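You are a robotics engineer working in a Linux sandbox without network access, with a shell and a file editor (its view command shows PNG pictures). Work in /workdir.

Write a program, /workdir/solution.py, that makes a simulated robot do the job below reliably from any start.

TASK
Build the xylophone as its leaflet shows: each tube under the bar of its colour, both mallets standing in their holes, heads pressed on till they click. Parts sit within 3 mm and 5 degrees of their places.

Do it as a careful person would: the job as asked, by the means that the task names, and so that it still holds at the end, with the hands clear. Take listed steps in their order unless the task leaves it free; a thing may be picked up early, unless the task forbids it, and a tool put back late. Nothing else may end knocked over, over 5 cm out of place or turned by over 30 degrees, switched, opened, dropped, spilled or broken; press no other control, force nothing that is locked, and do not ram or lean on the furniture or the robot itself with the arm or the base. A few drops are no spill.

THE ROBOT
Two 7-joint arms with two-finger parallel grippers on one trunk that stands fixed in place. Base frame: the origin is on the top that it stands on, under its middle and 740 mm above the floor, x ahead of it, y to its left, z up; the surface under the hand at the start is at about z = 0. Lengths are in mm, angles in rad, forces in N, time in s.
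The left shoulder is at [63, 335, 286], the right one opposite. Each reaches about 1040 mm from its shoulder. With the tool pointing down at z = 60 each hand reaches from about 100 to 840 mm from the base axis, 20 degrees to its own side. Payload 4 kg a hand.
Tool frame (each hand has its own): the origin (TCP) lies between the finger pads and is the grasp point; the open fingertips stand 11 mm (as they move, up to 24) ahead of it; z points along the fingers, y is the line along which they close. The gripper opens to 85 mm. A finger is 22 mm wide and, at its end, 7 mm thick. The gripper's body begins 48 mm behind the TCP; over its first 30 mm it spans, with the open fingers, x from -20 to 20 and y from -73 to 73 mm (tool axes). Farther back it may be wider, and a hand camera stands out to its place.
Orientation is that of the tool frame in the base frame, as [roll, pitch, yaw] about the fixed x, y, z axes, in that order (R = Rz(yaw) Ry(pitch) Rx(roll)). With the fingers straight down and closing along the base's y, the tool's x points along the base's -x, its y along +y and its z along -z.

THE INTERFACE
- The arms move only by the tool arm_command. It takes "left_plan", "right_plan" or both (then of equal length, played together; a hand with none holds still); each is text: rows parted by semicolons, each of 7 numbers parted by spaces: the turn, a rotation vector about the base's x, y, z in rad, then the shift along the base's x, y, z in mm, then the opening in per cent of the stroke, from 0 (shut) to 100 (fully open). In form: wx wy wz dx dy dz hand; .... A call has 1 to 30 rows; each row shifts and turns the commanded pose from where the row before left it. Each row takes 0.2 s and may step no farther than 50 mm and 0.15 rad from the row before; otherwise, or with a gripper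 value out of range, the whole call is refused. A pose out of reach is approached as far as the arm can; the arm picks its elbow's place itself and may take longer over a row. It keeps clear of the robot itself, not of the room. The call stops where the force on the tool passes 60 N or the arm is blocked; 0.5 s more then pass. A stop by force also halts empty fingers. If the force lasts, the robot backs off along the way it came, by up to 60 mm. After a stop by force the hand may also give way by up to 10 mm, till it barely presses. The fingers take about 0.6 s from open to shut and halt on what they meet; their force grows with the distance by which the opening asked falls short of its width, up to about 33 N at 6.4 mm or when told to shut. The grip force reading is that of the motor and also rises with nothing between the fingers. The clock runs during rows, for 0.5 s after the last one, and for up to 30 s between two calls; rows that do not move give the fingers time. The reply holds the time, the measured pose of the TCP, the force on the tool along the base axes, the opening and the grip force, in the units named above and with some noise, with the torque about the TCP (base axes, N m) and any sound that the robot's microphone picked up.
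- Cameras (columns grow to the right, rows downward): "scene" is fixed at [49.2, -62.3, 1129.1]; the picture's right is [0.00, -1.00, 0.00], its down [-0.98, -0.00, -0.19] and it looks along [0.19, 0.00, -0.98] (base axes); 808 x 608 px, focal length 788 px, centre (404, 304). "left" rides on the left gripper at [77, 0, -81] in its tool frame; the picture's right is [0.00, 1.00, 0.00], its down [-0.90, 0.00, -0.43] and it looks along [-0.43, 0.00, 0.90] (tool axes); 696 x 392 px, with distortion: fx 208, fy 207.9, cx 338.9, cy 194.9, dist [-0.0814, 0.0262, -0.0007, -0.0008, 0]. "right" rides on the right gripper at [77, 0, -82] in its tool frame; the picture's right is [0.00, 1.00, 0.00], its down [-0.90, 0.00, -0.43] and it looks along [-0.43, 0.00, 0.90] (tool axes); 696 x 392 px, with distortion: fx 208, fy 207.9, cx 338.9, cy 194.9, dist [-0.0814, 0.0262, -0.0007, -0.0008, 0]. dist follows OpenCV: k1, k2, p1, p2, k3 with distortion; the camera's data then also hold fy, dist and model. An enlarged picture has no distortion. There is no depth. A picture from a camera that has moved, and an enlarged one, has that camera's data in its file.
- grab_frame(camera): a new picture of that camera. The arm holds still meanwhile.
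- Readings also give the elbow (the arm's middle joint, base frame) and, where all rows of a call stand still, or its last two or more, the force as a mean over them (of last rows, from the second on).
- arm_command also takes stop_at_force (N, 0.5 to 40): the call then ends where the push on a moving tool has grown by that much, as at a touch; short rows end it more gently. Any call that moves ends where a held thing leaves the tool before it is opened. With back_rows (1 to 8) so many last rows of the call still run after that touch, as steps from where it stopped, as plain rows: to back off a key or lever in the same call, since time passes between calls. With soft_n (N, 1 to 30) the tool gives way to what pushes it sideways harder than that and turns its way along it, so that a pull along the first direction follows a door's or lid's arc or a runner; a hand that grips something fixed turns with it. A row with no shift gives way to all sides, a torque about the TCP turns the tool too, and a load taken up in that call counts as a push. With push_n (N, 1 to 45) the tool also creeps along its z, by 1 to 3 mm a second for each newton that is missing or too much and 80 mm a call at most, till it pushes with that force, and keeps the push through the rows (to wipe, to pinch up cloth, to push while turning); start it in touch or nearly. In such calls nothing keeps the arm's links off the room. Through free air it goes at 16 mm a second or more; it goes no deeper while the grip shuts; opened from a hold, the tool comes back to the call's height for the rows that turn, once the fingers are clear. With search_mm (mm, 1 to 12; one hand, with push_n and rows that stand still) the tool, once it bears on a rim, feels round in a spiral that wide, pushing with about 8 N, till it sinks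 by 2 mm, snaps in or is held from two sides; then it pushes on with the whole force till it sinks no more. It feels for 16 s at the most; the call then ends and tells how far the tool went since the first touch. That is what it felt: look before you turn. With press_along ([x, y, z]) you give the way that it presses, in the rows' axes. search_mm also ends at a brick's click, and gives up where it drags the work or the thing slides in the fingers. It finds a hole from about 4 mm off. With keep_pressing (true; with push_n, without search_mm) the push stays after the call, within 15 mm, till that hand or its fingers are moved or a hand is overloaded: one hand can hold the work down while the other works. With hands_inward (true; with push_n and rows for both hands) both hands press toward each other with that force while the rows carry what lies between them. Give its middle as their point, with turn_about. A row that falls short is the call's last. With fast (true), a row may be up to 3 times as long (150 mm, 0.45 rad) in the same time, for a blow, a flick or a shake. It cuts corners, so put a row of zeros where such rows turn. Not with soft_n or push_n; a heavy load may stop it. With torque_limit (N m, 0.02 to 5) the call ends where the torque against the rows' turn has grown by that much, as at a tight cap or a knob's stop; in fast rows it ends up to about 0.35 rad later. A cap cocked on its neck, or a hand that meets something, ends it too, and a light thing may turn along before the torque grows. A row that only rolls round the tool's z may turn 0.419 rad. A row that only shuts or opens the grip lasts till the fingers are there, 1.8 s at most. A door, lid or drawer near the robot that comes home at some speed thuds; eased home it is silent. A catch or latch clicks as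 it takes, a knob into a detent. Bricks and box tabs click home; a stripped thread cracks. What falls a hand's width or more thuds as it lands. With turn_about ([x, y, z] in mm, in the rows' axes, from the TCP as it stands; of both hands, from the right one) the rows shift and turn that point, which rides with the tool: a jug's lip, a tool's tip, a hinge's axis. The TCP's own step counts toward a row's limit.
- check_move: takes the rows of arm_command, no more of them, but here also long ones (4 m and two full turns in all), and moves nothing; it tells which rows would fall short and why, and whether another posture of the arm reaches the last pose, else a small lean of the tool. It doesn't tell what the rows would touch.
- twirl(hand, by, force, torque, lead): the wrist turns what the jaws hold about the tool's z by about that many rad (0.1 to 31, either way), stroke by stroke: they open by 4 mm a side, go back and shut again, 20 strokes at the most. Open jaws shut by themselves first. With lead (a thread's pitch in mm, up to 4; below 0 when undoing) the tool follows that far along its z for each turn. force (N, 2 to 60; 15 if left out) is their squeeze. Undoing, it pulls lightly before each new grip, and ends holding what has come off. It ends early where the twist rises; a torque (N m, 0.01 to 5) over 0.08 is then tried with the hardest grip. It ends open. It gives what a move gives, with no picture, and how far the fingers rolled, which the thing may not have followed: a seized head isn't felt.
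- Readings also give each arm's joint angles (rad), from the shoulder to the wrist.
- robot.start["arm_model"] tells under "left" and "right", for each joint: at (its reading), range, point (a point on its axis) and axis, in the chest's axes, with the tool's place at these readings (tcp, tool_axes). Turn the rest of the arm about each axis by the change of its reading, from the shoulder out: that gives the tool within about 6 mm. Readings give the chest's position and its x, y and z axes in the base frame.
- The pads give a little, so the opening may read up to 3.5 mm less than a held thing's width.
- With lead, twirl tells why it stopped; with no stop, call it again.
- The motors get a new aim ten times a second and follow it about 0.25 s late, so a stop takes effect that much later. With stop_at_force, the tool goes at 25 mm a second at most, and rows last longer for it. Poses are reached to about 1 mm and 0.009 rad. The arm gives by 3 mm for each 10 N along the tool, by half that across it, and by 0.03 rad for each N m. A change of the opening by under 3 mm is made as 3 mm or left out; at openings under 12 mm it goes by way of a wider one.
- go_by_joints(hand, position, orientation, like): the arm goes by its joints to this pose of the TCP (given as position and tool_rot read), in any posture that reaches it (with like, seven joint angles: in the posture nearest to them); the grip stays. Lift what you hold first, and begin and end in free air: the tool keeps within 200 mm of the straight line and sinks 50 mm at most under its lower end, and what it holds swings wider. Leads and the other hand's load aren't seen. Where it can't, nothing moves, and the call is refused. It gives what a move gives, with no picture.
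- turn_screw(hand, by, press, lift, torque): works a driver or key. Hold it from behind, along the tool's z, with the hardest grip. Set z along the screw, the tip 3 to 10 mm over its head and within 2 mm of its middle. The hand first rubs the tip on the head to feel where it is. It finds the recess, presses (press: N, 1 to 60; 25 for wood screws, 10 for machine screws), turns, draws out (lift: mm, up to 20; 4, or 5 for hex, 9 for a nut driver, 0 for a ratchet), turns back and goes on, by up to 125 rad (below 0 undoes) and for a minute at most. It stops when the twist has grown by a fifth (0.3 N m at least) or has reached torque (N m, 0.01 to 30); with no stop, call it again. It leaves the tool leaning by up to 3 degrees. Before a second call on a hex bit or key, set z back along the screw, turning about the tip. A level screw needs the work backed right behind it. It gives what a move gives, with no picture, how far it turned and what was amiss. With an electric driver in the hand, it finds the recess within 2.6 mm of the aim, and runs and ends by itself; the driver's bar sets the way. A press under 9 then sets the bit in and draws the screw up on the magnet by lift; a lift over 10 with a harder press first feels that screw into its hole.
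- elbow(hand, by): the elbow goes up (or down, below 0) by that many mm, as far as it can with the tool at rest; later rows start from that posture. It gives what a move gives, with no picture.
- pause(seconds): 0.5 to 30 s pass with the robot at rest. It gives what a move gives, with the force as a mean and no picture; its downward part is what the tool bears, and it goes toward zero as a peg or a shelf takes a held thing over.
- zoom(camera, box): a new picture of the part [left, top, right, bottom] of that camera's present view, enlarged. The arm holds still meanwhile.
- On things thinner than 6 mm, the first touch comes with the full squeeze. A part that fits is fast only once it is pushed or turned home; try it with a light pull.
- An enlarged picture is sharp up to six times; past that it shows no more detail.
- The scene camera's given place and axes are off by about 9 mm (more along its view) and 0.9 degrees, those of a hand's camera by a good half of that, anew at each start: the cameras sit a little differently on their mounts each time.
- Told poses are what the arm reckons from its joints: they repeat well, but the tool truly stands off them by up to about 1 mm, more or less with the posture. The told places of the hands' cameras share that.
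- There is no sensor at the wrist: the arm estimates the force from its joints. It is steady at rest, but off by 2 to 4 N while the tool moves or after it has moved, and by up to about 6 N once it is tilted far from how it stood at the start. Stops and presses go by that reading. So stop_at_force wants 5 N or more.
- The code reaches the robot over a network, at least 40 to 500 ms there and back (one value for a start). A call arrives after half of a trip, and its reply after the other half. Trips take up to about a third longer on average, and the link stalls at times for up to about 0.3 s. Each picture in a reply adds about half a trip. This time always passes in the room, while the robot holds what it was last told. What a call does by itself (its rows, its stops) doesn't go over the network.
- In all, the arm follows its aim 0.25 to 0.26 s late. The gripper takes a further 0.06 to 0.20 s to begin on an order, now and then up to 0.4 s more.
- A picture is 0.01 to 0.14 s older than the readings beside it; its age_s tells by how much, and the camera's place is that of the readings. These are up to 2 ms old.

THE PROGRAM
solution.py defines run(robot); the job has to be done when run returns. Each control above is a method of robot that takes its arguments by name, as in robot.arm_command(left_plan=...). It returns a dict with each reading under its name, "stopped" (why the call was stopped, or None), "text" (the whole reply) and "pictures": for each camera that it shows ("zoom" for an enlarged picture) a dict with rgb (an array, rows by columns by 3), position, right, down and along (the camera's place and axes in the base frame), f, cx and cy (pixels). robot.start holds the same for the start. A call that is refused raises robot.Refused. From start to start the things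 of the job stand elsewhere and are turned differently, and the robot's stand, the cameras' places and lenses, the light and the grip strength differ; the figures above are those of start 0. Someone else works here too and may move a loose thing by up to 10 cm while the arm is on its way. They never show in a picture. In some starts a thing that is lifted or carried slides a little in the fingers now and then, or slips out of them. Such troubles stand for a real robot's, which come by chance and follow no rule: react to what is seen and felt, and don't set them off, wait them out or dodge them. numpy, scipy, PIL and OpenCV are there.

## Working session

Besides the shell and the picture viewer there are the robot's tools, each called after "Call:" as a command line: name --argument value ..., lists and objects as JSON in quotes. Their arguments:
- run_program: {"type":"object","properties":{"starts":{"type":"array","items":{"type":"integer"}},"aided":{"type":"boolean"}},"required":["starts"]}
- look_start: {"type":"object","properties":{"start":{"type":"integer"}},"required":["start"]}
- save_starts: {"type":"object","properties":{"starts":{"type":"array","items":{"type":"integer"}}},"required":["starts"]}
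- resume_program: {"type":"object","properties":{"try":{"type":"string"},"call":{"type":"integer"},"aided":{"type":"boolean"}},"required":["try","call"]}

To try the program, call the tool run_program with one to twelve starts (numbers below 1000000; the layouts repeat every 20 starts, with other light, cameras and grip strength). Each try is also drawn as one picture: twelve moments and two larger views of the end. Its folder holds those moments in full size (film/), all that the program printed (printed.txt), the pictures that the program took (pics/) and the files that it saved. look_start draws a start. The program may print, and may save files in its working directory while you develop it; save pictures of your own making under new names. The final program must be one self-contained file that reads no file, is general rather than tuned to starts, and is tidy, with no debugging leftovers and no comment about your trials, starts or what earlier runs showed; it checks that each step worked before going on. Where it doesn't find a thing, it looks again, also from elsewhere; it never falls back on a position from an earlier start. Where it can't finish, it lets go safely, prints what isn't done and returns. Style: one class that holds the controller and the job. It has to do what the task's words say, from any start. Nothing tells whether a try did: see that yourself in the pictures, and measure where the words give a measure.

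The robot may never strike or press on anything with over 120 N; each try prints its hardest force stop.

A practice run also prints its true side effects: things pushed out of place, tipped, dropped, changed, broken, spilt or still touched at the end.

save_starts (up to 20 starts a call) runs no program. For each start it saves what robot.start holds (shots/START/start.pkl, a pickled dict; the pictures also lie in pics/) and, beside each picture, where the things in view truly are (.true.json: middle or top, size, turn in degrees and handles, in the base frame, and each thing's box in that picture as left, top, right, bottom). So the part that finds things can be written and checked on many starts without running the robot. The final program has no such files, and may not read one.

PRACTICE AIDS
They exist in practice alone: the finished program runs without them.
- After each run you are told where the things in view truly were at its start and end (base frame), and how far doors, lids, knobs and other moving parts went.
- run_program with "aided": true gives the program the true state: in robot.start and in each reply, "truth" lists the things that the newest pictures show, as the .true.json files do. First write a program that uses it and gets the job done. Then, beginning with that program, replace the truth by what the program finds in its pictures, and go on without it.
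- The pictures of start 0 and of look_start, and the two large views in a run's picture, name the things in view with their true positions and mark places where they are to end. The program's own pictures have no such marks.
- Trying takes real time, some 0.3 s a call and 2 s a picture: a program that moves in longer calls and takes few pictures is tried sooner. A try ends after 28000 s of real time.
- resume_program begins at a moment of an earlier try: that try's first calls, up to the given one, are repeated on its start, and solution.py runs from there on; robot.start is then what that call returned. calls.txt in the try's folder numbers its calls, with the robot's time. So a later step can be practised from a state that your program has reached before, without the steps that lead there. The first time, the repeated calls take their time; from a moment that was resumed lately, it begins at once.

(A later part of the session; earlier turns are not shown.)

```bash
                self.travel(downward(np.add((x, y, 390), shift), 0, pitch * DEG))
                views.append(self.photo(apply(self.tool(), field)))
        return views

    def assembly(self, frame):
        """The model and the height map of the frame as far as it is built, were it at a pose."""
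        solids = [placed_solids(part.model, frame @ part.seat)
                  for part in self.parts if part.seated]
        return (frame_under([bar for bar in self.bars if bar.seated]),
                height_map(chain(placed_solids(FRAME, frame), *solids)))

    def sight_frame(self, view):
        """How well, and at which pose, a picture shows the frame, wherever that is."""
        found, tried = [], []
        for frame in frame_guesses(view):
            if not any(alike(frame, other, 12, 0.14) for other in tried):
                tried.append(frame)
                model, heights = self.assembly(raised(frame, -12))
                for reach in (10, 4):
                    frame = fit([view], model, frame, (0.03, 0.03, 0.1, 15, 15, 10), reach, heights)
                score, share = agreement(view, model, frame, heights)
                found.append((score * (share > 0.25), frame))
        return best_of(found)

    def place_frame(self, views, guess):
        """Take up the level pose near a guess at which the frame fits all the pictures."""
        guess = levelled(guess)
        model, heights = self.assembly(guess)
        self.shift_frame(fit(views, model, guess, (1e-4, 1e-4, 0.03, 12, 12, 0.1), 12, heights))

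    def find_frame(self, views):
        """Find the frame by its rings; False if no picture shows it."""
        score, frame = best_of(map(self.sight_frame, views))
        if score > 0.6:
            self.place_frame(views, frame)
        return score > 0.6

    def find_leaflet(self, views):
        """Find the leaflet, which stands behind the frame, so as to keep clear of it."""
        heights = height_map(placed_solids(FRAME, self.frame))
        behind = pose(self.frame[:3, 3] + (140, 0, 0))
        views = [view for view in views if contour(view, LEAFLET, behind).share > 0.15]
        spread = (1e-4, 1e-4, 0.1, 50, 50, 0.1)
        found = [fit(views, LEAFLET, behind @ pose((x, y, 0)), spread, 40, heights)
                 for x in (-30, 10, 50) for y in (-60, 0, 60)]
        self.leaflet = max(found, key=lambda leaflet: sum(
            np.prod(agreement(view, LEAFLET, leaflet, heights)) for view in views))

    def find_parts(self, views):
        """Take up the places of all the parts that the pictures show at rest, and list those."""
        heights = self.heights(loose=False, wall=False)
        waiting = [part for part in self.parts if not part.seated
                   and (part.pose is None or at_rest(part.model, part.pose))]
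        models = {id(part.model): part.model for part in waiting}.values()
        found = [(score, share, model, placed) for model in models for view in views
                 for score, share, placed in sightings(view, model, heights)
                 if share > (0.85 if model.kind == "stick" else 0.55)
                 and (np.abs(placed - self.frame)[:2, 3] < WORKPLACE).all()]
        found.sort(key=lambda item: -item[0] * min(item[1], 0.9))
        seen = []
        for score, _, model, placed in found:
            middle = middle_of(model, placed)
            twins = [part for part in self.parts if part.model is model]
            free = [twin for twin in twins if twin in waiting]
            taken = seen + [twin for twin in twins if twin not in waiting]
            if not free or any(distance(other, middle) < 20 for other in taken):
                continue
            part = min(free, key=lambda twin: distance(twin, middle))
            moved = distance(part, middle)
            needed = SURE if part.pose is None else SURE - 0.1 if moved < 12 else SURE + 0.1
            if score > needed and moved <= STRAY:
                part.pose, part.last_seen = placed, middle
                waiting.remove(part)
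                seen.append(part)
        self.find_rest()
        return seen

    def find_rest(self):
        """The rest lies under the two sticks as long as they lie side by side."""
        sticks = [stick.pose for stick in self.sticks
                  if stick.pose is not None and at_rest(stick.model, stick.pose)]
        if len(sticks) == 2 and sticks[0][:3, 2] @ sticks[1][:3, 2] > 0.99:
            first, second = (apply(stick, STICK_LENGTH / 2 * UP) for stick in sticks)
            x, y, _ = sticks[0][:3, 2] + sticks[1][:3, 2]
            if abs(np.linalg.norm(first - second) - NOTCH_SPACING) < 6:
                self.rest = pose((first + second) / 2 * (1, 1, 0), np.arctan2(y, x) * UP)

    def find_fallen(self, part, views, spot):
        """Take up a lost part's pose if the pictures show it fallen over or lying on something."""
        known = placed_solids(FRAME, self.frame)[1:] + placed_solids(LEAFLET, self.leaflet)
        for other in self.parts:
            if other.pose is not None and other is not part:
                known += placed_solids(other.model, other.pose)
        heights = self.heights(without=part, wall=False)
        _, placed = best_of(tumbles(views, part.model, spot, known, heights))
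        if placed is not None:
            part.pose = on_table(part.model, placed)

    def find_way_up(self, head):
        """A head looks much the same however it lies, so it is looked at from all round."""
        middle = middle_of(head.model, head.pose)
        views = self.look_at(middle, (0, 1.4, 2.8, -1.4, -2.6), slant=0.8, radius=60)
        if views:
            heights = self.heights(without=head, wall=False)
            _, placed = best_of(attitudes(views, head.model, middle, heights))
            head.pose = on_table(head.model, placed)

    def lookouts(self, hand, point, away, yaws, slant):
        """For each yaw that allows it, a tool pose from which the camera looks down at a point."""
        arm, lens = self.arms[hand], self.lenses[hand]
        maps = [np.maximum(self.heights(25), self.unknown_heights())]
        back = pose(-lens.mount[:3, 3] - away * unit(np.array([-slant, 0, 1])))
        leans = np.vstack([(0, 0, 0), circle(0.35, count=8), circle(0.7, count=8)])
        x, y, _ = point - arm.points[1]
        for yaw in np.arctan2(y, x) + np.array(yaws):
            tools = [pose(point, lean) @ downward((0, 0, 0), yaw) @ back for lean in leans]
            options = [Record(tool=tool, cost=np.linalg.norm(lean) + crowding(maps, tool, [STROKE]))
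                       for lean, tool in zip(leans, tools)]
            best = cheapest(arm, options, 0)
            if best:
                yield best.tool

    def calibrate(self):
        """Find how the working hand's camera sits on its mount, from three views of the frame."""
        lens, views, frames = self.lenses[self.hand], [], []
        top = apply(self.frame, block((-75, 75), (-145, 145), (PLATE_TOP,)))
        for tool in list(self.lookouts(self.hand, top.mean(axis=0), 260, (-1.3, 0.1, 1.5), 0.15)):
            self.travel(tool)
            view = self.photo(top)
            score, frame = self.sight_frame(view)
            if score > SURE:
                views.append(view)
                frames.append(frame)
        if len(views) > 1:
            correction, error = mount_correction(views, frames)
            lens.mount, lens.sure = lens.mount @ correction, error < 1.5
            for view in views:
                view.camera = view.tool @ lens.mount
            self.place_frame(views, frames[0])

    def past_load(self, view):
        """The view without what the part in the hand hides."""
        if not self.held:
            return view
        placed = view.tool @ inverse(self.held.pose)
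        return masked(view, placed_solids(self.held.part.model, placed))

    def follow_frame(self, view):
        """The frame's pose in a picture, or None if it is gone; its known pose follows in part."""
        view, heights = self.past_load(view), self.heights(wall=False)
        for shift in (0.4, 1.5):
            spread = (1e-4, 1e-4, 0.001, shift, shift, 0.3)
            frame = fit([view], FRAME, self.frame, spread, 4, heights)
            score, share = agreement(view, FRAME, frame, heights)
            if score > 0.5:
                step = share * difference(self.frame, frame)
                self.shift_frame(levelled(nudged(self.frame, step)))
                return frame
        return None if share > 0.1 and score < 0.35 else self.frame

    def follow_stick(self, stick, view):
        """Bring a standing stick's pose up to date: the frame's pose, or None if it is gone."""
        view, heights = self.past_load(view), self.heights(without=stick, wall=False)
        spread = (0.02, 0.02, 1e-4, 0.3, 0.3, 0.1)
        placed = fit([view], stick.model, stick.pose, spread, 4, heights, self.pivot(stick))
        if agreement(view, stick.model, placed, heights)[0] < 0.4:
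            return None
        stick.pose = placed
        return self.frame

    def look_around(self):
        """The first look: the frame, the leaflet, the cameras' mounts and the parts."""
        views = self.survey()
        for lens in self.lenses.values():
            lens.cast = colour_cast([view for view in views if view.lens is lens])
        if not self.find_frame(views) and not self.find_frame(self.survey(ELSEWHERE)):
            raise RuntimeError("the frame is not in sight")
        self.find_leaflet(views)
        for hand in self.hands():
            self.use(hand)
            self.calibrate()
        if not any(lens.sure for lens in self.lenses.values()):
            raise RuntimeError("neither camera could be measured on the frame")
        for view in views:
            view.camera = view.tool @ view.lens.mount
        self.find_leaflet(views)
        self.find_parts(views)

    def spots(self, point):
        """Where to look for a thing: at a point, if there is one, and then all round the frame."""
        spots = [self.frame[:3, 3] + (x, y, 0) for x in (-190, 130) for y in (-400, -135, 135, 400)]
        if point is None:
            return spots
        return [point] + sorted(spots, key=lambda spot: np.linalg.norm(spot - point))

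    def look_at(self, spot, yaws=(0, 2, -2), slant=0.36, radius=200):
        """Pictures of a spot from several sides, by the hand that gets most of them."""
        hands = [self.hand] if self.held else self.hands()
        tools = {hand: list(self.lookouts(hand, spot, 330, yaws, slant)) for hand in hands}
        self.use(max(hands, key=lambda hand: len(tools[hand])))
        if not self.held:
            self.openings[self.hand] = STROKE
        return [self.past_load(self.photo(circle(radius, spot)))
                for tool in tools[self.hand] if self.attempt(self.travel, tool)]

    def look_for_frame(self):
        spots = self.spots(self.frame[:3, 3] + PLATE_TOP * UP)
        if not any(self.find_frame(self.look_at(spot)) for spot in spots):
            raise RuntimeError("the frame is not in sight")
        self.frame_moved = False

    def look_for(self, part):
        """Search for a lost part, which may be seated, lie as it was laid out, or have fallen."""
        part.searches += 1
        for spot in self.spots(part.last_seen):
            views = self.look_at(spot)
            if not views:
                continue
            if any(self.sits(part, [view]) for view in views) or self.sits(part, views):
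                return
            self.find_parts(views)
            heights = self.heights(without=part, wall=False)
            if part.pose is None or support(views, part.model, part.pose, heights)[0] < SURE:
                near = spot if part.pose is None else middle_of(part.model, part.pose)
                self.find_fallen(part, views + self.look_at(near, (-1, 1, 2.8)), near)
            if part.pose is not None:
                if part in self.heads:
                    self.find_way_up(part)
                return
        raise RuntimeError(f"the {part.name} is not in sight")

    def sits(self, part, views):
        """Whether pictures show a part in its seat; it then counts as seated."""
        seat, heights = self.seat(part), self.heights(without=part, wall=False)
        reach, needed = (8, 0.4) if part.base else (4, 0.55)
        spread = (0.02, 0.02, 0.005, 0.4, 0.4, 4)
        placed = fit(views, part.model, seat, spread, reach, heights, self.pivot(part))
        score, share = support(views, part.model, placed, heights)
        if score > needed and share > 0.2:
            part.seated = abs(placed[2, 3] - seat[2, 3]) < 3.5
            if part.seated or len(views) > 1:
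                part.pose = seat if part.seated and not part.base else placed
        return part.seated

    def review(self):
        """Look over the bars and the heads; one that is not seen in its seat counts as lost."""
        views = self.look_at(self.frame[:3, 3] + PIN_TOP * UP)
        for part in self.bars + self.heads:
            known, part.seated = part.pose, False
            if not any(self.sits(part, [view]) for view in views):
                part.pose, part.last_seen = None, middle_of(part.model, known)
        self.reviewed = not self.due()

    # ------------------------------------------------------------ planning

    def due(self):
        """The parts of the leaflet's first unfinished step that are not yet seated."""
        waiting = ([part for part in step if not part.seated] for step in self.steps)
        return next(filter(None, waiting), [])

    def spare_places(self, part):
        """Poses in which a part can be set down clear of the others, the nearest first."""
        model, near, floor = part.model, middle_of(part.model, part.pose), 0
        spots = [self.frame[:3, 3] + (x, side * y, 0)
                 for x in (-130, -30, 70) for y in range(230, 480, 60) for side in (-1, 1)]
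        if model.kind == "stick":
            places, floor = [self.rest @ notch for notch in NOTCHES if self.rest is not None], REST_TOP
        elif model.kind == "bar":
            places = [pose(spot, yaw * DEG * UP) for spot in spots for yaw in range(0, 360, 45)]
        else:
            places = map(pose, spots)
        heights = self.heights(20, without=part)
        body = skin([piece.points for piece in model.solids], 8)
        free = [placed for placed in places
                if height_under(heights, apply(placed, body)).max() <= floor]
        return sorted(free, key=lambda placed: np.linalg.norm(placed[:3, 3] - near))

    def goals_aside(self, part):
        """Where a part may be let go: as it was laid out, or also tipped if it has fallen."""
        places = self.spare_places(part)
        if part in self.sticks or at_rest(part.model, part.pose):
            return places
        return [placed @ tip for placed in places[:32] for tip in tipped(part.model)]

    def ways_to_take(self, part, placed, grip, maps):
        """The tool poses that give a grip on a part at a pose, with an opening and a cost."""
        options = []
        most_roll = 0.14 if at_rest(part.model, placed) else 0.72
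        for spin in spins(part.model):
            tool = placed @ spin @ grip.pose
            roll = abs(tool[2, 1])
            if tool[2, 2] >= -0.45 or roll >= most_roll:
                continue
            room, gap = min(
                (crowding(maps, tool, [grip.width + extra, grip.width]) + price, grip.width + extra)
                for extra, price in ((20, 0), (12, 0.3), (7, 0.9)))
            eye = apply(raised(tool, 30), self.lenses[self.hand].mount[:3, 3])
            pads = apply(tool, [(finger_tip(grip.width) - 12) * UP])
            hidden = not in_sight(maps[0], pads, eye)[0]
            cost = room + 2 * hidden + 3 * max(roll - 0.14, 0) + mistrust(part, tool)
            options.append(Record(tool=tool, width=grip.width, gap=gap, room=room, cost=cost))
        return options

    def ways_to_leave(self, part, grip, maps, goals):
        """The tool poses that bring a part in a grip to one of its goals, with a drop and a cost."""
        options, gaps = [], [grip.width + 6, grip.width]
        for goal, spin in product(goals, spins(part.model)[::1 if len(goals) == 1 else 3]):
            tool = goal @ spin @ grip.pose
            if tool[2, 2] >= 0.05 or abs(tool[2, 1]) >= 0.75:
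                continue
            drops = part.model.drops if alike(goal, self.seat(part), 1) else (0,)
            cost, drop = min((crowding(maps, raised(tool, drop), gaps) + 0.12 * drop, drop)
                             for drop in drops)
            cost += mistrust(part, tool) + (0 if part in self.sticks else 6 * (1 - goal[2, 2]))
            options.append(Record(tool=tool, goal=goal, spin=spin, drop=drop, cost=cost))
        return options

    def plan_for(self, part, placed, goals, limit=np.inf):
        """The cheapest hand and grip that take a part from a pose to a goal, or None."""
        maps = self.maps(part)
        best = None
        for grip in grips(part.model):
            if grip.cost >= limit:
                break
            takes = self.ways_to_take(part, placed, grip, maps)
            if all(np.isinf(option.cost) for option in takes):
                continue
            leaves = self.ways_to_leave(part, grip, maps, goals)
            for hand in HANDS:
                take = self.lenses[hand].sure and cheapest(self.arms[hand], takes, OVERVIEW)
                leave = take and cheapest(self.arms[hand], leaves, part.depth + 60)
                if leave:
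                    cost = (grip.cost + take.cost + leave.cost + (hand != self.hand)
                            + sum(failure.hand == hand for failure in part.failures))
                    if cost < limit:
                        best, limit = Record(hand=hand, take=take, leave=leave, cost=cost), cost
        return best

    def plan(self, part):
        """How to seat a part, or to set it aside if it is not due or gives a better grip then."""
        due, seat = part in self.due(), self.seat(part)
        direct = self.plan_for(part, part.pose, [seat]) if due else None
        if direct and direct.cost < AWKWARD or np.isinf(self.ease(part)):
            return direct
        goals = [goal for goal in self.goals_aside(part) if not alike(goal, part.pose, 25, 1)]
        if due and at_rest(part.model, part.pose):
            limit = direct.cost - 1.5 if direct else np.inf
            goals = [goal for goal in goals[:24] if self.plan_for(part, goal, [seat], limit)]
        return goals and self.plan_for(part, part.pose, goals) or direct

    def drags(self, bar):
        """The shifts over the table that are free for a bar, each with what the grip costs then."""
        seated = [part for part in self.parts if part.seated]
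        heights = self.supposing(seated, None, lambda: self.heights(without=bar))
        middle = middle_of(bar.model, bar.pose)
        body = middle + (skin(placed_solids(bar.model, bar.pose), 4) - middle) * (0.98, 0.85, 0.85)
        for angle, length in product(np.arange(0, 360, 45) * DEG, (25, 50, 90, 140)):
            shift = length * direction(yaw_of(bar.pose) + angle)
            if not any(height_under(heights, body + share * shift).any()
                       for share in np.linspace(0.1, 1, 10)):
                ease = self.supposing([bar], pose(shift) @ bar.pose, lambda: self.ease(bar))
                yield shift, length / 40 + ease

    def plan_drag(self, part):
        """How to draw a bar that lies on the table to where the fingers have room, or None."""
        top = np.vstack(placed_solids(part.model, part.pose))[:, 2].max()
        if part not in self.bars or top > part.model.width + 3 or self.ease(part) < AWKWARD:
            return None
        x, y, _ = middle_of(part.model, part.pose)
        presses = [downward((x, y, top), yaw_of(part.pose) + side * 90 * DEG, pitch * DEG)
                   @ pose((np.sign(pitch) * PAD_HALF_WIDTH, 0, -finger_tip(SPREAD)))
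                   for side in (-1, 1) for pitch in (0, -15, 15, -30, 30)]
        maps, plans = self.maps(part), []
        for shift, cost in self.drags(part):
            options = []
            for tool in presses:
                room = max(crowding(maps, pose(share * shift + 2 * UP) @ tool, [SPREAD])
                           for share in (0, 0.5, 1))
                price = cost + room + 4 * (1 + tool[2, 2]) + mistrust(part, tool)
                options.append(Record(tool=tool, shift=shift, cost=price))
            for hand in HANDS:
                best = self.lenses[hand].sure and cheapest(self.arms[hand], options, OVERVIEW)
                if best and posture(self.arms[hand], pose(shift) @ best.tool) is not None:
                    plans.append(Record(hand=hand, part=part, **vars(best)))
        return min(plans, key=lambda plan: plan.cost, default=None)

    def neighbours(self, point, reach):
        """The loose parts round a point, the nearest first."""
        near = [part for part in self.parts
                if part.pose is not None and not part.seated and distance(part, point) < reach]
        return sorted(near, key=lambda part: distance(part, point))

    def supposing(self, parts, placed, question):
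        """The answer to a question if these parts were at a pose, or gone."""
        poses = [part.pose for part in parts]
        for part in parts:
            part.pose = placed
        try:
            return question()
        finally:
            for part, before in zip(parts, poses):
                part.pose = before

    def trapped_by(self, part):
        """A loose part that would be hard to take from under this one, once it is seated."""
        seat = self.seat(part)
        for other in self.neighbours(seat[:3, 3], 220) if part in self.bars else ():
            if other is not part:
                later = self.supposing([part], seat, lambda: self.ease(other))
                if later > 2.5 and later > self.ease(other) + 1 and self.plan(other):
                    return other
        return None

    def blocked_by(self, part):
        """The nearest neighbour that can be taken, if this part has a roomy grip without them."""
        near = self.neighbours(middle_of(part.model, part.pose), 170)[1:]
        if not self.supposing(near, None, lambda: self.roomy(part)):
            return None
        return next(filter(self.roomy, near), None)

    def roomy(self, part):
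        plan = self.plan(part)
        return bool(plan) and plan.cost < CROWDING_COSTS[1]

    def ease(self, part):
        """The cost of the best grip on a part, wherever it is to go."""
        maps = self.maps(part)
        best = np.inf
        for grip in grips(part.model):
            if grip.cost < best:
                takes = self.ways_to_take(part, part.pose, grip, maps)
                for arm in self.arms.values():
                    take = takes and cheapest(arm, takes, OVERVIEW)
                    best = min(best, grip.cost + take.cost) if take else best
        return best

    def choose(self, waiting):
        """The part to handle next: one that is due or in the way; None if none can be taken."""
        waiting = sorted(waiting, key=lambda part: (at_rest(part.model, part.pose), part.setbacks))
        easy = next(filter(self.roomy, waiting), None)
        if easy:
            return self.trapped_by(easy) or easy
        blockers = filter(None, map(self.blocked_by, waiting))
        return next(chain(blockers, filter(self.plan, waiting)), None)

    # ------------------------------------------------------------ taking

    def confirm(self, part, view=None):
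        """Measure a loose part's place anew."""
        model, usual = part.model, at_rest(part.model, part.pose)
        view = view or self.photo(np.vstack(placed_solids(model, part.pose)))
        heights = self.heights(without=part, loose=False, wall=False)
        tilt, needed = (1e-4, 0.55) if usual else (0.01, 0.35)
        spread = (tilt, tilt, 0.03, 3, 3, 0.1 if usual and part in self.bars else 1)
        axes = pose(middle_of(model, part.pose))
        placed = fit([view], model, part.pose, spread, 4, heights, axes)
        score, share = agreement(view, model, placed, heights)
        if score > needed:
            part.pose, part.last_seen = on_table(model, placed), middle_of(model, placed)
        elif share > 0.1:
            part.pose = None
            raise RuntimeError(f"the {part.name} is not where it was")

    def hover(self, part):
        """Go over a part and look at it and its surroundings, until the plan for it holds."""
        for crowded in (0, 1.5, 1.5, 1.5):
            plan = self.plan(part)
            if not plan:
                break
            take, grip = plan.take, inverse(part.pose) @ plan.take.tool
            self.use(plan.hand)
            self.trying = Record(hand=self.hand, tool=take.tool)
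            self.openings[self.hand] = STROKE
            self.travel(raised(take.tool, OVERVIEW))
            view = self.photo(circle(120, middle_of(part.model, part.pose)))
            if part not in self.find_parts([view]):
                self.confirm(part, view)
            maps, bearable = self.maps(part), max(take.room, crowded)
            for tool in (part.pose @ spin @ grip for spin in spins(part.model)):
                if (alike(tool, take.tool, 20, 0.13)
                        and crowding(maps, tool, [take.gap, take.width]) <= bearable):
                    take.tool = tool
                    return plan
        raise RuntimeError(f"there is no grip on the {part.name}")

    def take(self, part):
        """Pick a part up, with looks at it from close by and just before the fingers shut."""
        plan = self.hover(part)
        grip = inverse(part.pose) @ plan.take.tool
        self.openings[self.hand] = plan.take.gap
        self.move(raised(plan.take.tool, OVERVIEW), drawn_back(plan.take.tool, 30), stride=30)
        try:
            self.confirm(part)
            tool = part.pose @ grip
            if not self.feel(drawn_back(tool, 20), tool):
                raise RuntimeError(f"the fingers touched something beside the {part.name}")
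            self.confirm(part)
            self.set_opening(0)
            width = width_held(part.model, self.gap())
            self.held = Record(part=part, width=width,
                               pose=centred(part.model, inverse(part.pose) @ self.tool(), width))
            self.check_hold()
        except RuntimeError:
            self.let_go(plan.take.gap)
            raise
        part.searches = 0
        self.move(raised(self.tool(), 40), stride=15)
        self.draw_out()
        return plan

    def draw_out(self):
        """Draw the lifted part sideways out from under anything that overhangs it."""
        heights, load = self.heights(MARGINS[2]), apply(self.tool(), self.load())
        if headroom(heights, load) < 0:
            body = np.vstack([load, apply(self.tool(), hand_points(round(self.held.width)))])
            for shift in np.vstack([circle(length, count=12) for length in (15, 30, 50, 80)]):
                if headroom(heights, body + shift) > 0:
                    self.feel(pose(shift) @ self.tool())
                    return

    def let_go(self, gap):
        """Open the fingers and draw the hand up."""
        self.held = None
        self.set_opening(gap)
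        self.move(drawn_back(self.tool(), 25), stride=10)
        self.move(raised(self.tool(), 70), stride=30)

    def measure_grip(self, view):
        """Find how the part sits between the fingers, in case it has slid."""
        axes = view.tool @ pose((finger_tip(self.held.width) - 6) * UP)
        guess = view.tool @ inverse(self.held.pose)
        score, placed = best_of(slides(view, self.held.part.model, guess, axes))
        if score < 0.22:
            raise RuntimeError(f"the {self.held.part.name} is not seen between the fingers")
        self.held.pose = inverse(placed) @ view.tool

    # ------------------------------------------------------------ seating

    def carry(self, part, goals, height):
        """Bring the held part over the best of its goals."""
        ways = self.ways_to_leave(part, self.held, self.maps(part), goals)
        leave = cheapest(self.arms[self.hand], ways, height, len(ways))
        if not leave:
            raise RuntimeError(f"there is no room to set the {part.name} down")
        self.trying = Record(hand=self.hand, tool=leave.tool)
        self.travel(raised(leave.tool, height))
        return leave

    def aim(self, part, spin, wary):
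        """Look at the held part and its seat: the tool's poses at the seat's mouth and in it.

        A wary look takes a seat that it does not see as a sign that the frame has been moved.
        """
        placed = self.tool() @ inverse(self.held.pose)
        body = circle(15, 40 * UP) if part in self.sticks else part.model.solids[0].points
        view = self.photo(np.vstack([apply(placed, body), circle(15, placed[:3, 3]),
                                     circle(35, self.seat(part)[:3, 3] + part.depth * UP)]))
        self.measure_grip(view)
        frame = self.follow_stick(part.base, view) if part.base else self.follow_frame(view)
        if frame is None and wary:
            self.frame_moved, self.trying = True, None
            raise RuntimeError("the frame is not where it was")
        if frame is None and part.base:
            part.base.pose, part.base.seated = None, False
            raise RuntimeError(f"the {part.base.name} is not seen standing")
        frame = self.frame if frame is None else frame
        home = frame @ part.seat @ spin @ self.held.pose
        return pose(self.lean(part) + part.depth * UP) @ home, home

    def lean(self, part):
        """How far the tip of the stick that is to bear a part leans out of the upright."""
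        if not part.base:
            return np.zeros(3)
        return apply(part.base.pose - self.seat(part.base), STICK_LENGTH * UP)

    def enter(self, part, mouth, drop):
        """Lower the held part from over its seat's mouth; False if it does not go in."""
        def depth():
            return mouth[2, 3] - self.tool()[2, 3]

        self.settle(raised(mouth, 4))
        self.feel(raised(mouth, -7), stride=2)
        if depth() < part.model.entry or part.base:
            return depth() > part.model.entry
        way = part.depth - drop - 0.5
        self.feel(raised(self.aims[self.hand], depth() - way), force=1.5 * GUARD)
        if depth() < 0.6 * way or part not in self.bars:
            return depth() > 0.6 * way
        grip = self.held.pose
        self.measure_grip(self.photo(placed_solids(part.model, self.tool() @ inverse(grip))[0]))
        return alike(grip, self.held.pose, 6, 0.05)

    def press(self, home):
        """Push down toward a pose, harder each time until it clicks; False if nothing is met."""
        self.clicked = False
        self.settle(at_height(home, self.tool()[2, 3]))
        for force in PRESSES:
            unhindered = self.feel(raised(home, 2 - GIVE * force), stride=2, force=force)
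            if self.clicked:
                return True
        return not unhindered

    def press_from_above(self, head, home):
        """Press on a head with the shut fingertips, as the grip was too weak to make it click."""
        edge = PAD_HALF_WIDTH * np.round(np.clip(10 * home[2, 0], -1, 1))
        top = apply(self.seat(head), HEAD_HEIGHT * UP)
        tool = pose(top - apply(home, (-edge, 0, finger_tip(0)))) @ home
        self.set_opening(0)
        self.move(raised(tool, 50), raised(tool, 12), stride=20)
        self.press(raised(tool, -2))
        self.let_go(head.model.width + 12)

    def finish_mallet(self, head, home):
        """Let go of a head on its stick, see that it has clicked, and set the mallet straight."""
        self.held, head.pose, head.last_seen = None, None, self.seat(head)[:3, 3]
        gap = head.model.width + 12
        self.feel(raised(home, -1), stride=2)
        home = at_height(home, self.tool()[2, 3] + 0.5)
        self.settle(home)
        self.let_go(gap)
        if not self.clicked:
            self.press_from_above(head, home)
        for _ in range(3):
            self.check_seat(head)
            lean = (head.pose - self.seat(head))[:3, 3] * (1, 1, 0)
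            if np.linalg.norm(lean) < LEAN:
                return
            self.move(raised(pose(lean) @ home, 60))
            self.feel(pose(lean) @ home, stride=10)
            self.set_opening(0)
            home = pose(-0.3 * lean) @ home
            self.settle(home)
            self.let_go(gap)

    def insert(self, part, wary=True):
        """Carry the held part to its seat, lower it in, let go and check that it sits."""
        for _ in range(2):
            grip = self.held.pose
            leave = self.carry(part, [self.seat(part)], part.depth + 55)
            mouth, home = self.aim(part, leave.spin, wary)
            if alike(grip, self.held.pose, 2.5, 0.04):
                break
        for along, aside in PECKS:
            self.move(raised(mouth, 30 if part.base else 18), stride=20)
            mouth, home = self.aim(part, leave.spin, wary)
            sideways = unit(mouth[:3, 1] * (1, 1, 0))
            offset = pose(along * np.cross(sideways, UP) + aside * sideways)
            if self.enter(part, offset @ mouth, leave.drop) and (not part.base or self.press(home)):
                break
            self.move(at_height(self.tool(), mouth[2, 3] + 8), stride=10)
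        else:
            self.frame_moved = wary
            raise RuntimeError(f"the {part.name} does not go in")
        if part.base:
            self.finish_mallet(part, home)
        else:
            self.let_go(part.model.width + 6)
            self.check_seat(part)

    def check_seat(self, part):
        """Look at a part that has just been let go in its seat."""
        part.pose, part.last_seen = self.seat(part), self.seat(part)[:3, 3]
        view = self.photo(np.vstack([circle(70, middle_of(part.model, part.pose)),
                                     *placed_solids(part.model, part.pose)]))
        self.follow_frame(view)
        part.pose, part.seated = None, False
        if not self.sits(part, [view]):
            raise RuntimeError(f"the {part.name} does not sit")

    def set_aside(self, part, places=None):
        """Set the held part down at one of these places, or wherever there is room."""
        leave = self.carry(part, places or self.goals_aside(part), 45)
        self.feel(raised(leave.tool, 20), raised(leave.tool, -3))
        part.pose = leave.goal if at_rest(part.model, leave.goal) else None
        part.last_seen = middle_of(part.model, leave.goal)
        self.let_go(self.held.width + 12)

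    def put_down(self):
        """Lower what the hand still holds until it rests, and let go."""
        self.feel(at_height(self.tool(), 0))
        self.let_go(STROKE)

    def make_room(self, waiting):
        """Draw a bar that is wedged in out into the open, under two fingertips."""
        near = [self.neighbours(middle_of(part.model, part.pose), 80) for part in waiting]
        plan = next(filter(None, map(self.plan_drag, chain(waiting, *near))), None)
        if not plan:
            self.part.pose = None
            raise RuntimeError(f"there is no grip on the {self.part.name}")
        bar = self.part = plan.part
        bar.setbacks += 1
        self.use(plan.hand)
        self.trying, self.openings[self.hand] = plan, SPREAD
        self.travel(raised(plan.tool, OVERVIEW))
        self.move(raised(plan.tool, 30), stride=30)
        press = inverse(bar.pose) @ plan.tool
        self.confirm(bar)
        self.feel(raised(bar.pose @ press, 10), raised(bar.pose @ press, -6), stride=3)
        self.play([pose(plan.shift) @ self.tool()], stride=6, push_n=GUARD, press_along=[0, 0, -1])
        bar.pose, bar.last_seen = None, middle_of(bar.model, bar.pose) + plan.shift
        self.let_go(SPREAD)

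    # ------------------------------------------------------------ the whole

    def unfold(self):
        """Bring both arms from their starting postures to the sides."""
        for hand in HANDS:
            self.hand = hand
            x, y, _ = position = self.reading("position")
            self.move(pose((min(x, 420), y, 410) - position) @ self.tool())
        for hand in HANDS:
            self.hand = hand
            self.go_by_joints(self.parking())
        self.hand = HANDS[0]

    def handle(self, part):
        """Take a part and seat it, or set it aside if that is the plan."""
        self.part = part
        goal = self.take(part).leave.goal
        if alike(goal, self.seat(part), 10):
            self.insert(part)
        else:
            part.setbacks += 1
            self.set_aside(part, [goal])

    def advance(self, waiting):
        """Do the next thing that the job needs."""
        self.trying = None
        found = [part for part in waiting if part.pose is not None]
        lost = [part for part in self.parts if part.pose is None
                and (part.searches < 2 or part in waiting and not found)]
        if self.frame_moved:
            self.look_for_frame()
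            if self.held:
                self.insert(self.held.part, wary=False)
        elif self.held:
            self.set_aside(self.held.part)
        elif lost:
            self.part = lost[0]
            self.look_for(self.part)
        elif not waiting:
            self.review()
        else:
            self.part = found[0]
            chosen = self.choose(found)
            if chosen:
                self.handle(chosen)
            else:
                self.make_room(found)

    def attempt(self, action, *arguments):
        """Do something; False, with a word on why, if it went wrong."""
        try:
            action(*arguments)
        except (RuntimeError, ValueError, cv2.error, self.robot.Refused) as trouble:
            print(f"Setback: {trouble}.")
            return False
        return True

    def withdraw(self):
        """Set down what is still held, take the hand out of the way and tell how the job stands."""
        if self.held:
            self.attempt(self.set_aside, self.held.part)
        if self.held:
            self.attempt(self.put_down)
        self.attempt(self.travel, self.parking())
        missing = [part.name for part in self.parts if not part.seated]
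        print(f"Not in place: {', '.join(missing)}." if missing else "The xylophone is built.")

    def build(self):
        """Work until a last look shows the whole, or until one part has had too many setbacks."""
        ready = any(self.attempt(self.unfold) and self.attempt(self.look_around) for _ in range(2))
        while ready and not self.reviewed and all(part.setbacks < SETBACKS for part in self.parts):
            if not self.attempt(self.advance, self.due()):
                self.part.setbacks += 1
                if self.trying and self.part.pose is not None:
                    self.part.failures.append(self.trying)
        self.withdraw()


def run(robot):
    XylophoneBuilder(robot).build()
EOF
cat > p6.py <<'EOF'
from ed import *
sub(G,'''def drawn_back''','''def at_height(frame, height):
    return raised(frame, height - frame[2, 3])


def drawn_back''')
sub(G,'''BODY_POINTS = skin(HAND_BODY, 9)
''','''BODY_POINTS = skin(HAND_BODY, 9)
TRUNK = lathe((40, 0), (40, 345), count=12)
ARM_POST = lathe((56, 0), (56, 345), count=16)
''')
sub(M,'''for x in range(0, 193, 8)]
''','''for x in range(0, 193, 8)]
NOTCHES = [pose((-STICK_LENGTH / 2, side * NOTCH_SPACING / 2, NOTCH_HEIGHT), (0, 90 * DEG, 0))
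           for side in (-1, 1)]
''')
sub(S,'''CELL = 5.0  # of the grid in which a fallen part is sought
''','''STRAY = 150.0  # how far from where it was seen a part may turn up unnoticed
CELL = 5.0     # of the grid in which a fallen part is sought


def distance(part, point):
    """How far over the table a part is from a point; a lost part may have strayed to anywhere."""
    if part.pose is None:
        return STRAY
    return np.linalg.norm((middle_of(part.model, part.pose) - point)[:2])
''')
sub(S,'''def best_of''','''def slides(view, model, guess, axes):
    """The poses of a held part, each with its score, if it has or has not slid about the axes."""
    starts = [(0, 0, (0.01, 1e-4, 0.01, 0.02, 0.7, 0.02), 2, 0)]
    doubt = -0.02 if slender(model) else 0.08
    if model.kind == "head":
        starts += [(shift, 0, (0.01, 0.01, 0.01, 2, 0.7, 2), 4 if shift else 8,
                    doubt + 0.02 * abs(shift)) for shift in (0, 3, -3)]
    else:
        starts += [(0, tilt, (0.01, 0.06, 0.01, 2, 0.7, 2), 8, doubt + 0.4 * abs(tilt))
                   for tilt in (0, 0.12, -0.12, 0.25, -0.25)]
    for shift, tilt, spread, reach, penalty in starts:
        slid = axes @ pose((shift, 0, 0), (0, tilt, 0)) @ inverse(axes) @ guess
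        placed = fit([view], model, slid, spread, reach, axes=axes)
        yield agreement(view, model, placed)[0] - penalty, placed


def best_of''')
between(J,'SURE = 0.72','\n\nclass Xy','''SURE = 0.72                 # agreement from which a thing counts as seen
OVERVIEW = 120.0            # height over a grip from which its surroundings are looked at
WORKPLACE = (400, 560)      # how far from the frame, in x and y, the job's own things may be
ELSEWHERE = (-70, 110, 0)   # shift of the second survey, if the first does not show the frame
ELBOW_HEIGHT = 420.0        # below this an elbow is raised
GUARD = 8.0                 # force at which a careful move ends
GIVE = 0.3                  # how far the arm gives for each newton
PRESSES = (12, 17, 22, 27)  # forces with which a head is pressed on, until it clicks
LEAN = 2.2                  # how far a mallet's head may stand off its place
SPREAD = 50.0               # opening of the fingers that drag a bar
AWKWARD = 5.0               # cost of a plan from which a change of grip is considered
SETBACKS = 10               # how often the work on one part may go wrong

# Offsets at which a seat is tried in turn, along the pads and across them.
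PECKS = ((0, 0), (0, 0), (0, 1.5), (0, -1.5), (2, 0), (-2, 0), (4, 0), (-4, 0))
''')
sub(J,'''            places, floor = [self.rest @ notch for notch in NOTCHES if self.rest is not None], REST_TOP
''','''            places = [self.rest @ notch for notch in NOTCHES if self.rest is not None]
            floor = REST_TOP
''')
sub(J,'''"""The tool poses that bring a part in a grip to one of its goals, with a drop and a cost."""''','''"""The tool poses that bring a part in a grip to one of some goals, with drop and cost."""''')
sub('harness.py',"who=='measure_grip'","who=='slides'")
sub('harness.py',"'sightings','tumbles',","'sightings','tumbles','attitudes',")
EOF
python p6.py; ./build.sh; awk 'length>100{print FILENAME":"FNR": "length}' src/*.py; cat > lint.py <<'EOF'
import ast,sys,builtins,symtable,re
src=open('lib.py').read();t=ast.parse(src)
top=set()
for n in t.body:
    if isinstance(n,(ast.FunctionDef,ast.ClassDef)): top.add(n.name)
    elif isinstance(n,(ast.Import,ast.ImportFrom)): top|={(a.asname or a.name) for a in n.names}
    elif isinstance(n,ast.Assign): top|={x.id for tg in n.targets for x in ast.walk(tg) if isinstance(x,ast.Name)}
used={x.id for x in ast.walk(t) if isinstance(x,ast.Name) and isinstance(x.ctx,ast.Load)}
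print('unused top',top-used)
def walk(s):
    for y in s.get_symbols():
        if s.get_type()!='module' and y.is_global() and y.get_name() not in top and not hasattr(builtins,y.get_name()): print('undefined',s.get_name(),y.get_name())
        if s.get_type()=='function' and y.is_local() and y.get_name() in top: print('shadows',s.get_name(),y.get_name())
    for c in s.get_children(): walk(c)
walk(symtable.symtable(src,'lib.py','exec'))
cls=[n for n in t.body if isinstance(n,ast.ClassDef)][0]
meth={n.name for n in cls.body if isinstance(n,ast.FunctionDef)}
attrs={x.attr for x in ast.walk(t) if isinstance(x,ast.Attribute)}
print('unused methods',meth-attrs)
st={x.attr for x in ast.walk(cls) if isinstance(x,ast.Attribute) and isinstance(x.ctx,ast.Store) and getattr(x.value,'id','')=='self'}
ld={x.attr for x in ast.walk(cls) if isinstance(x,ast.Attribute) and isinstance(x.ctx,ast.Load) and getattr(x.value,'id','')=='self'}
print('undefined self',ld-st-meth,'unused self',st-ld,'clash',st&meth)
for f in ast.walk(t):
    if isinstance(f,ast.FunctionDef):
        S={x.id for x in ast.walk(f) if isinstance(x,ast.Name) and isinstance(x.ctx,ast.Store)}|{a.arg for a in f.args.args};L={x.id for x in ast.walk(f) if isinstance(x,ast.Name) and isinstance(x.ctx,ast.Load)}
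        if S-L-{'_'}: print('unused local',f.name,S-L-{'_'})
print([src[:m.start()].count('\n') for m in re.finditer(r'\n\n\n\n| +\n',src)])
EOF
python lint.py; wc -l lib.py
```

```text
unused top {'run'}
shadows drawn_back distance
shadows skin solid
shadows finger_solids solid
shadows frame_model across
shadows sweep spins
unused methods {'__init__'}
undefined self set() unused self set() clash set()
unused local supposing {'self'}
[]
2136 lib.py
```

```bash
cd /workdir && ls && cat build.sh && python lint.py; wc -l src/*.py
```

```text
ba0.pkl
build.sh
col.py
collect.py
colours.pkl
dev.py
dots.pkl
ed.py
ends.py
ev.sh
harness.py
lg.sh
lib.py
lint.py
mont.py
o1.txt
o2.txt
old
p1.py
p2.py
p3.py
p4.py
p5.py
p6.py
pics
rect.py
runs
rv.py
shots
sits0.pkl
sits1.pkl
sm.sh
solution.py
src
start0
t1.py
t10.py
t11.py
t12.py
t13.py
t14.py
t15.py
t16.py
t17.py
t18.py
t19.py
t2.py
t20.py
t21.py
t22.py
t23.py
t24.py
t25.py
t26.py
t27.py
t28.py
t29.py
t3.py
t30.py
t31.py
t32.py
t33.py
t34.py
t35.py
t36.py
t37.py
t38.py
t39.py
t4.py
t40.py
t41.py
t42.py
t43.py
t44.py
t45.py
t46.py
t5.py
t6.py
t7.py
t8.py
t9.py
truth.py
v
view.py
vw.py
#!/bin/bash
cd /workdir; cat src/*.py > lib.py
if [ "$1" = final ]; then cp lib.py solution.py; else cat lib.py harness.py | sed "s/^#INJECT/_INJ=dict($1)/" > solution.py; fi
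unused top {'run'}
shadows drawn_back distance
shadows skin solid
shadows finger_solids solid
shadows frame_model across
shadows sweep spins
unused methods {'__init__'}
undefined self set() unused self set() clash set()
unused local supposing {'self'}
[]
   236 src/a_geometry.py
   152 src/b_models.py
   242 src/c_vision.py
    34 src/d_map.py
   241 src/d_search.py
   202 src/e_paths.py
  1029 src/f_job.py
  2136 total
```

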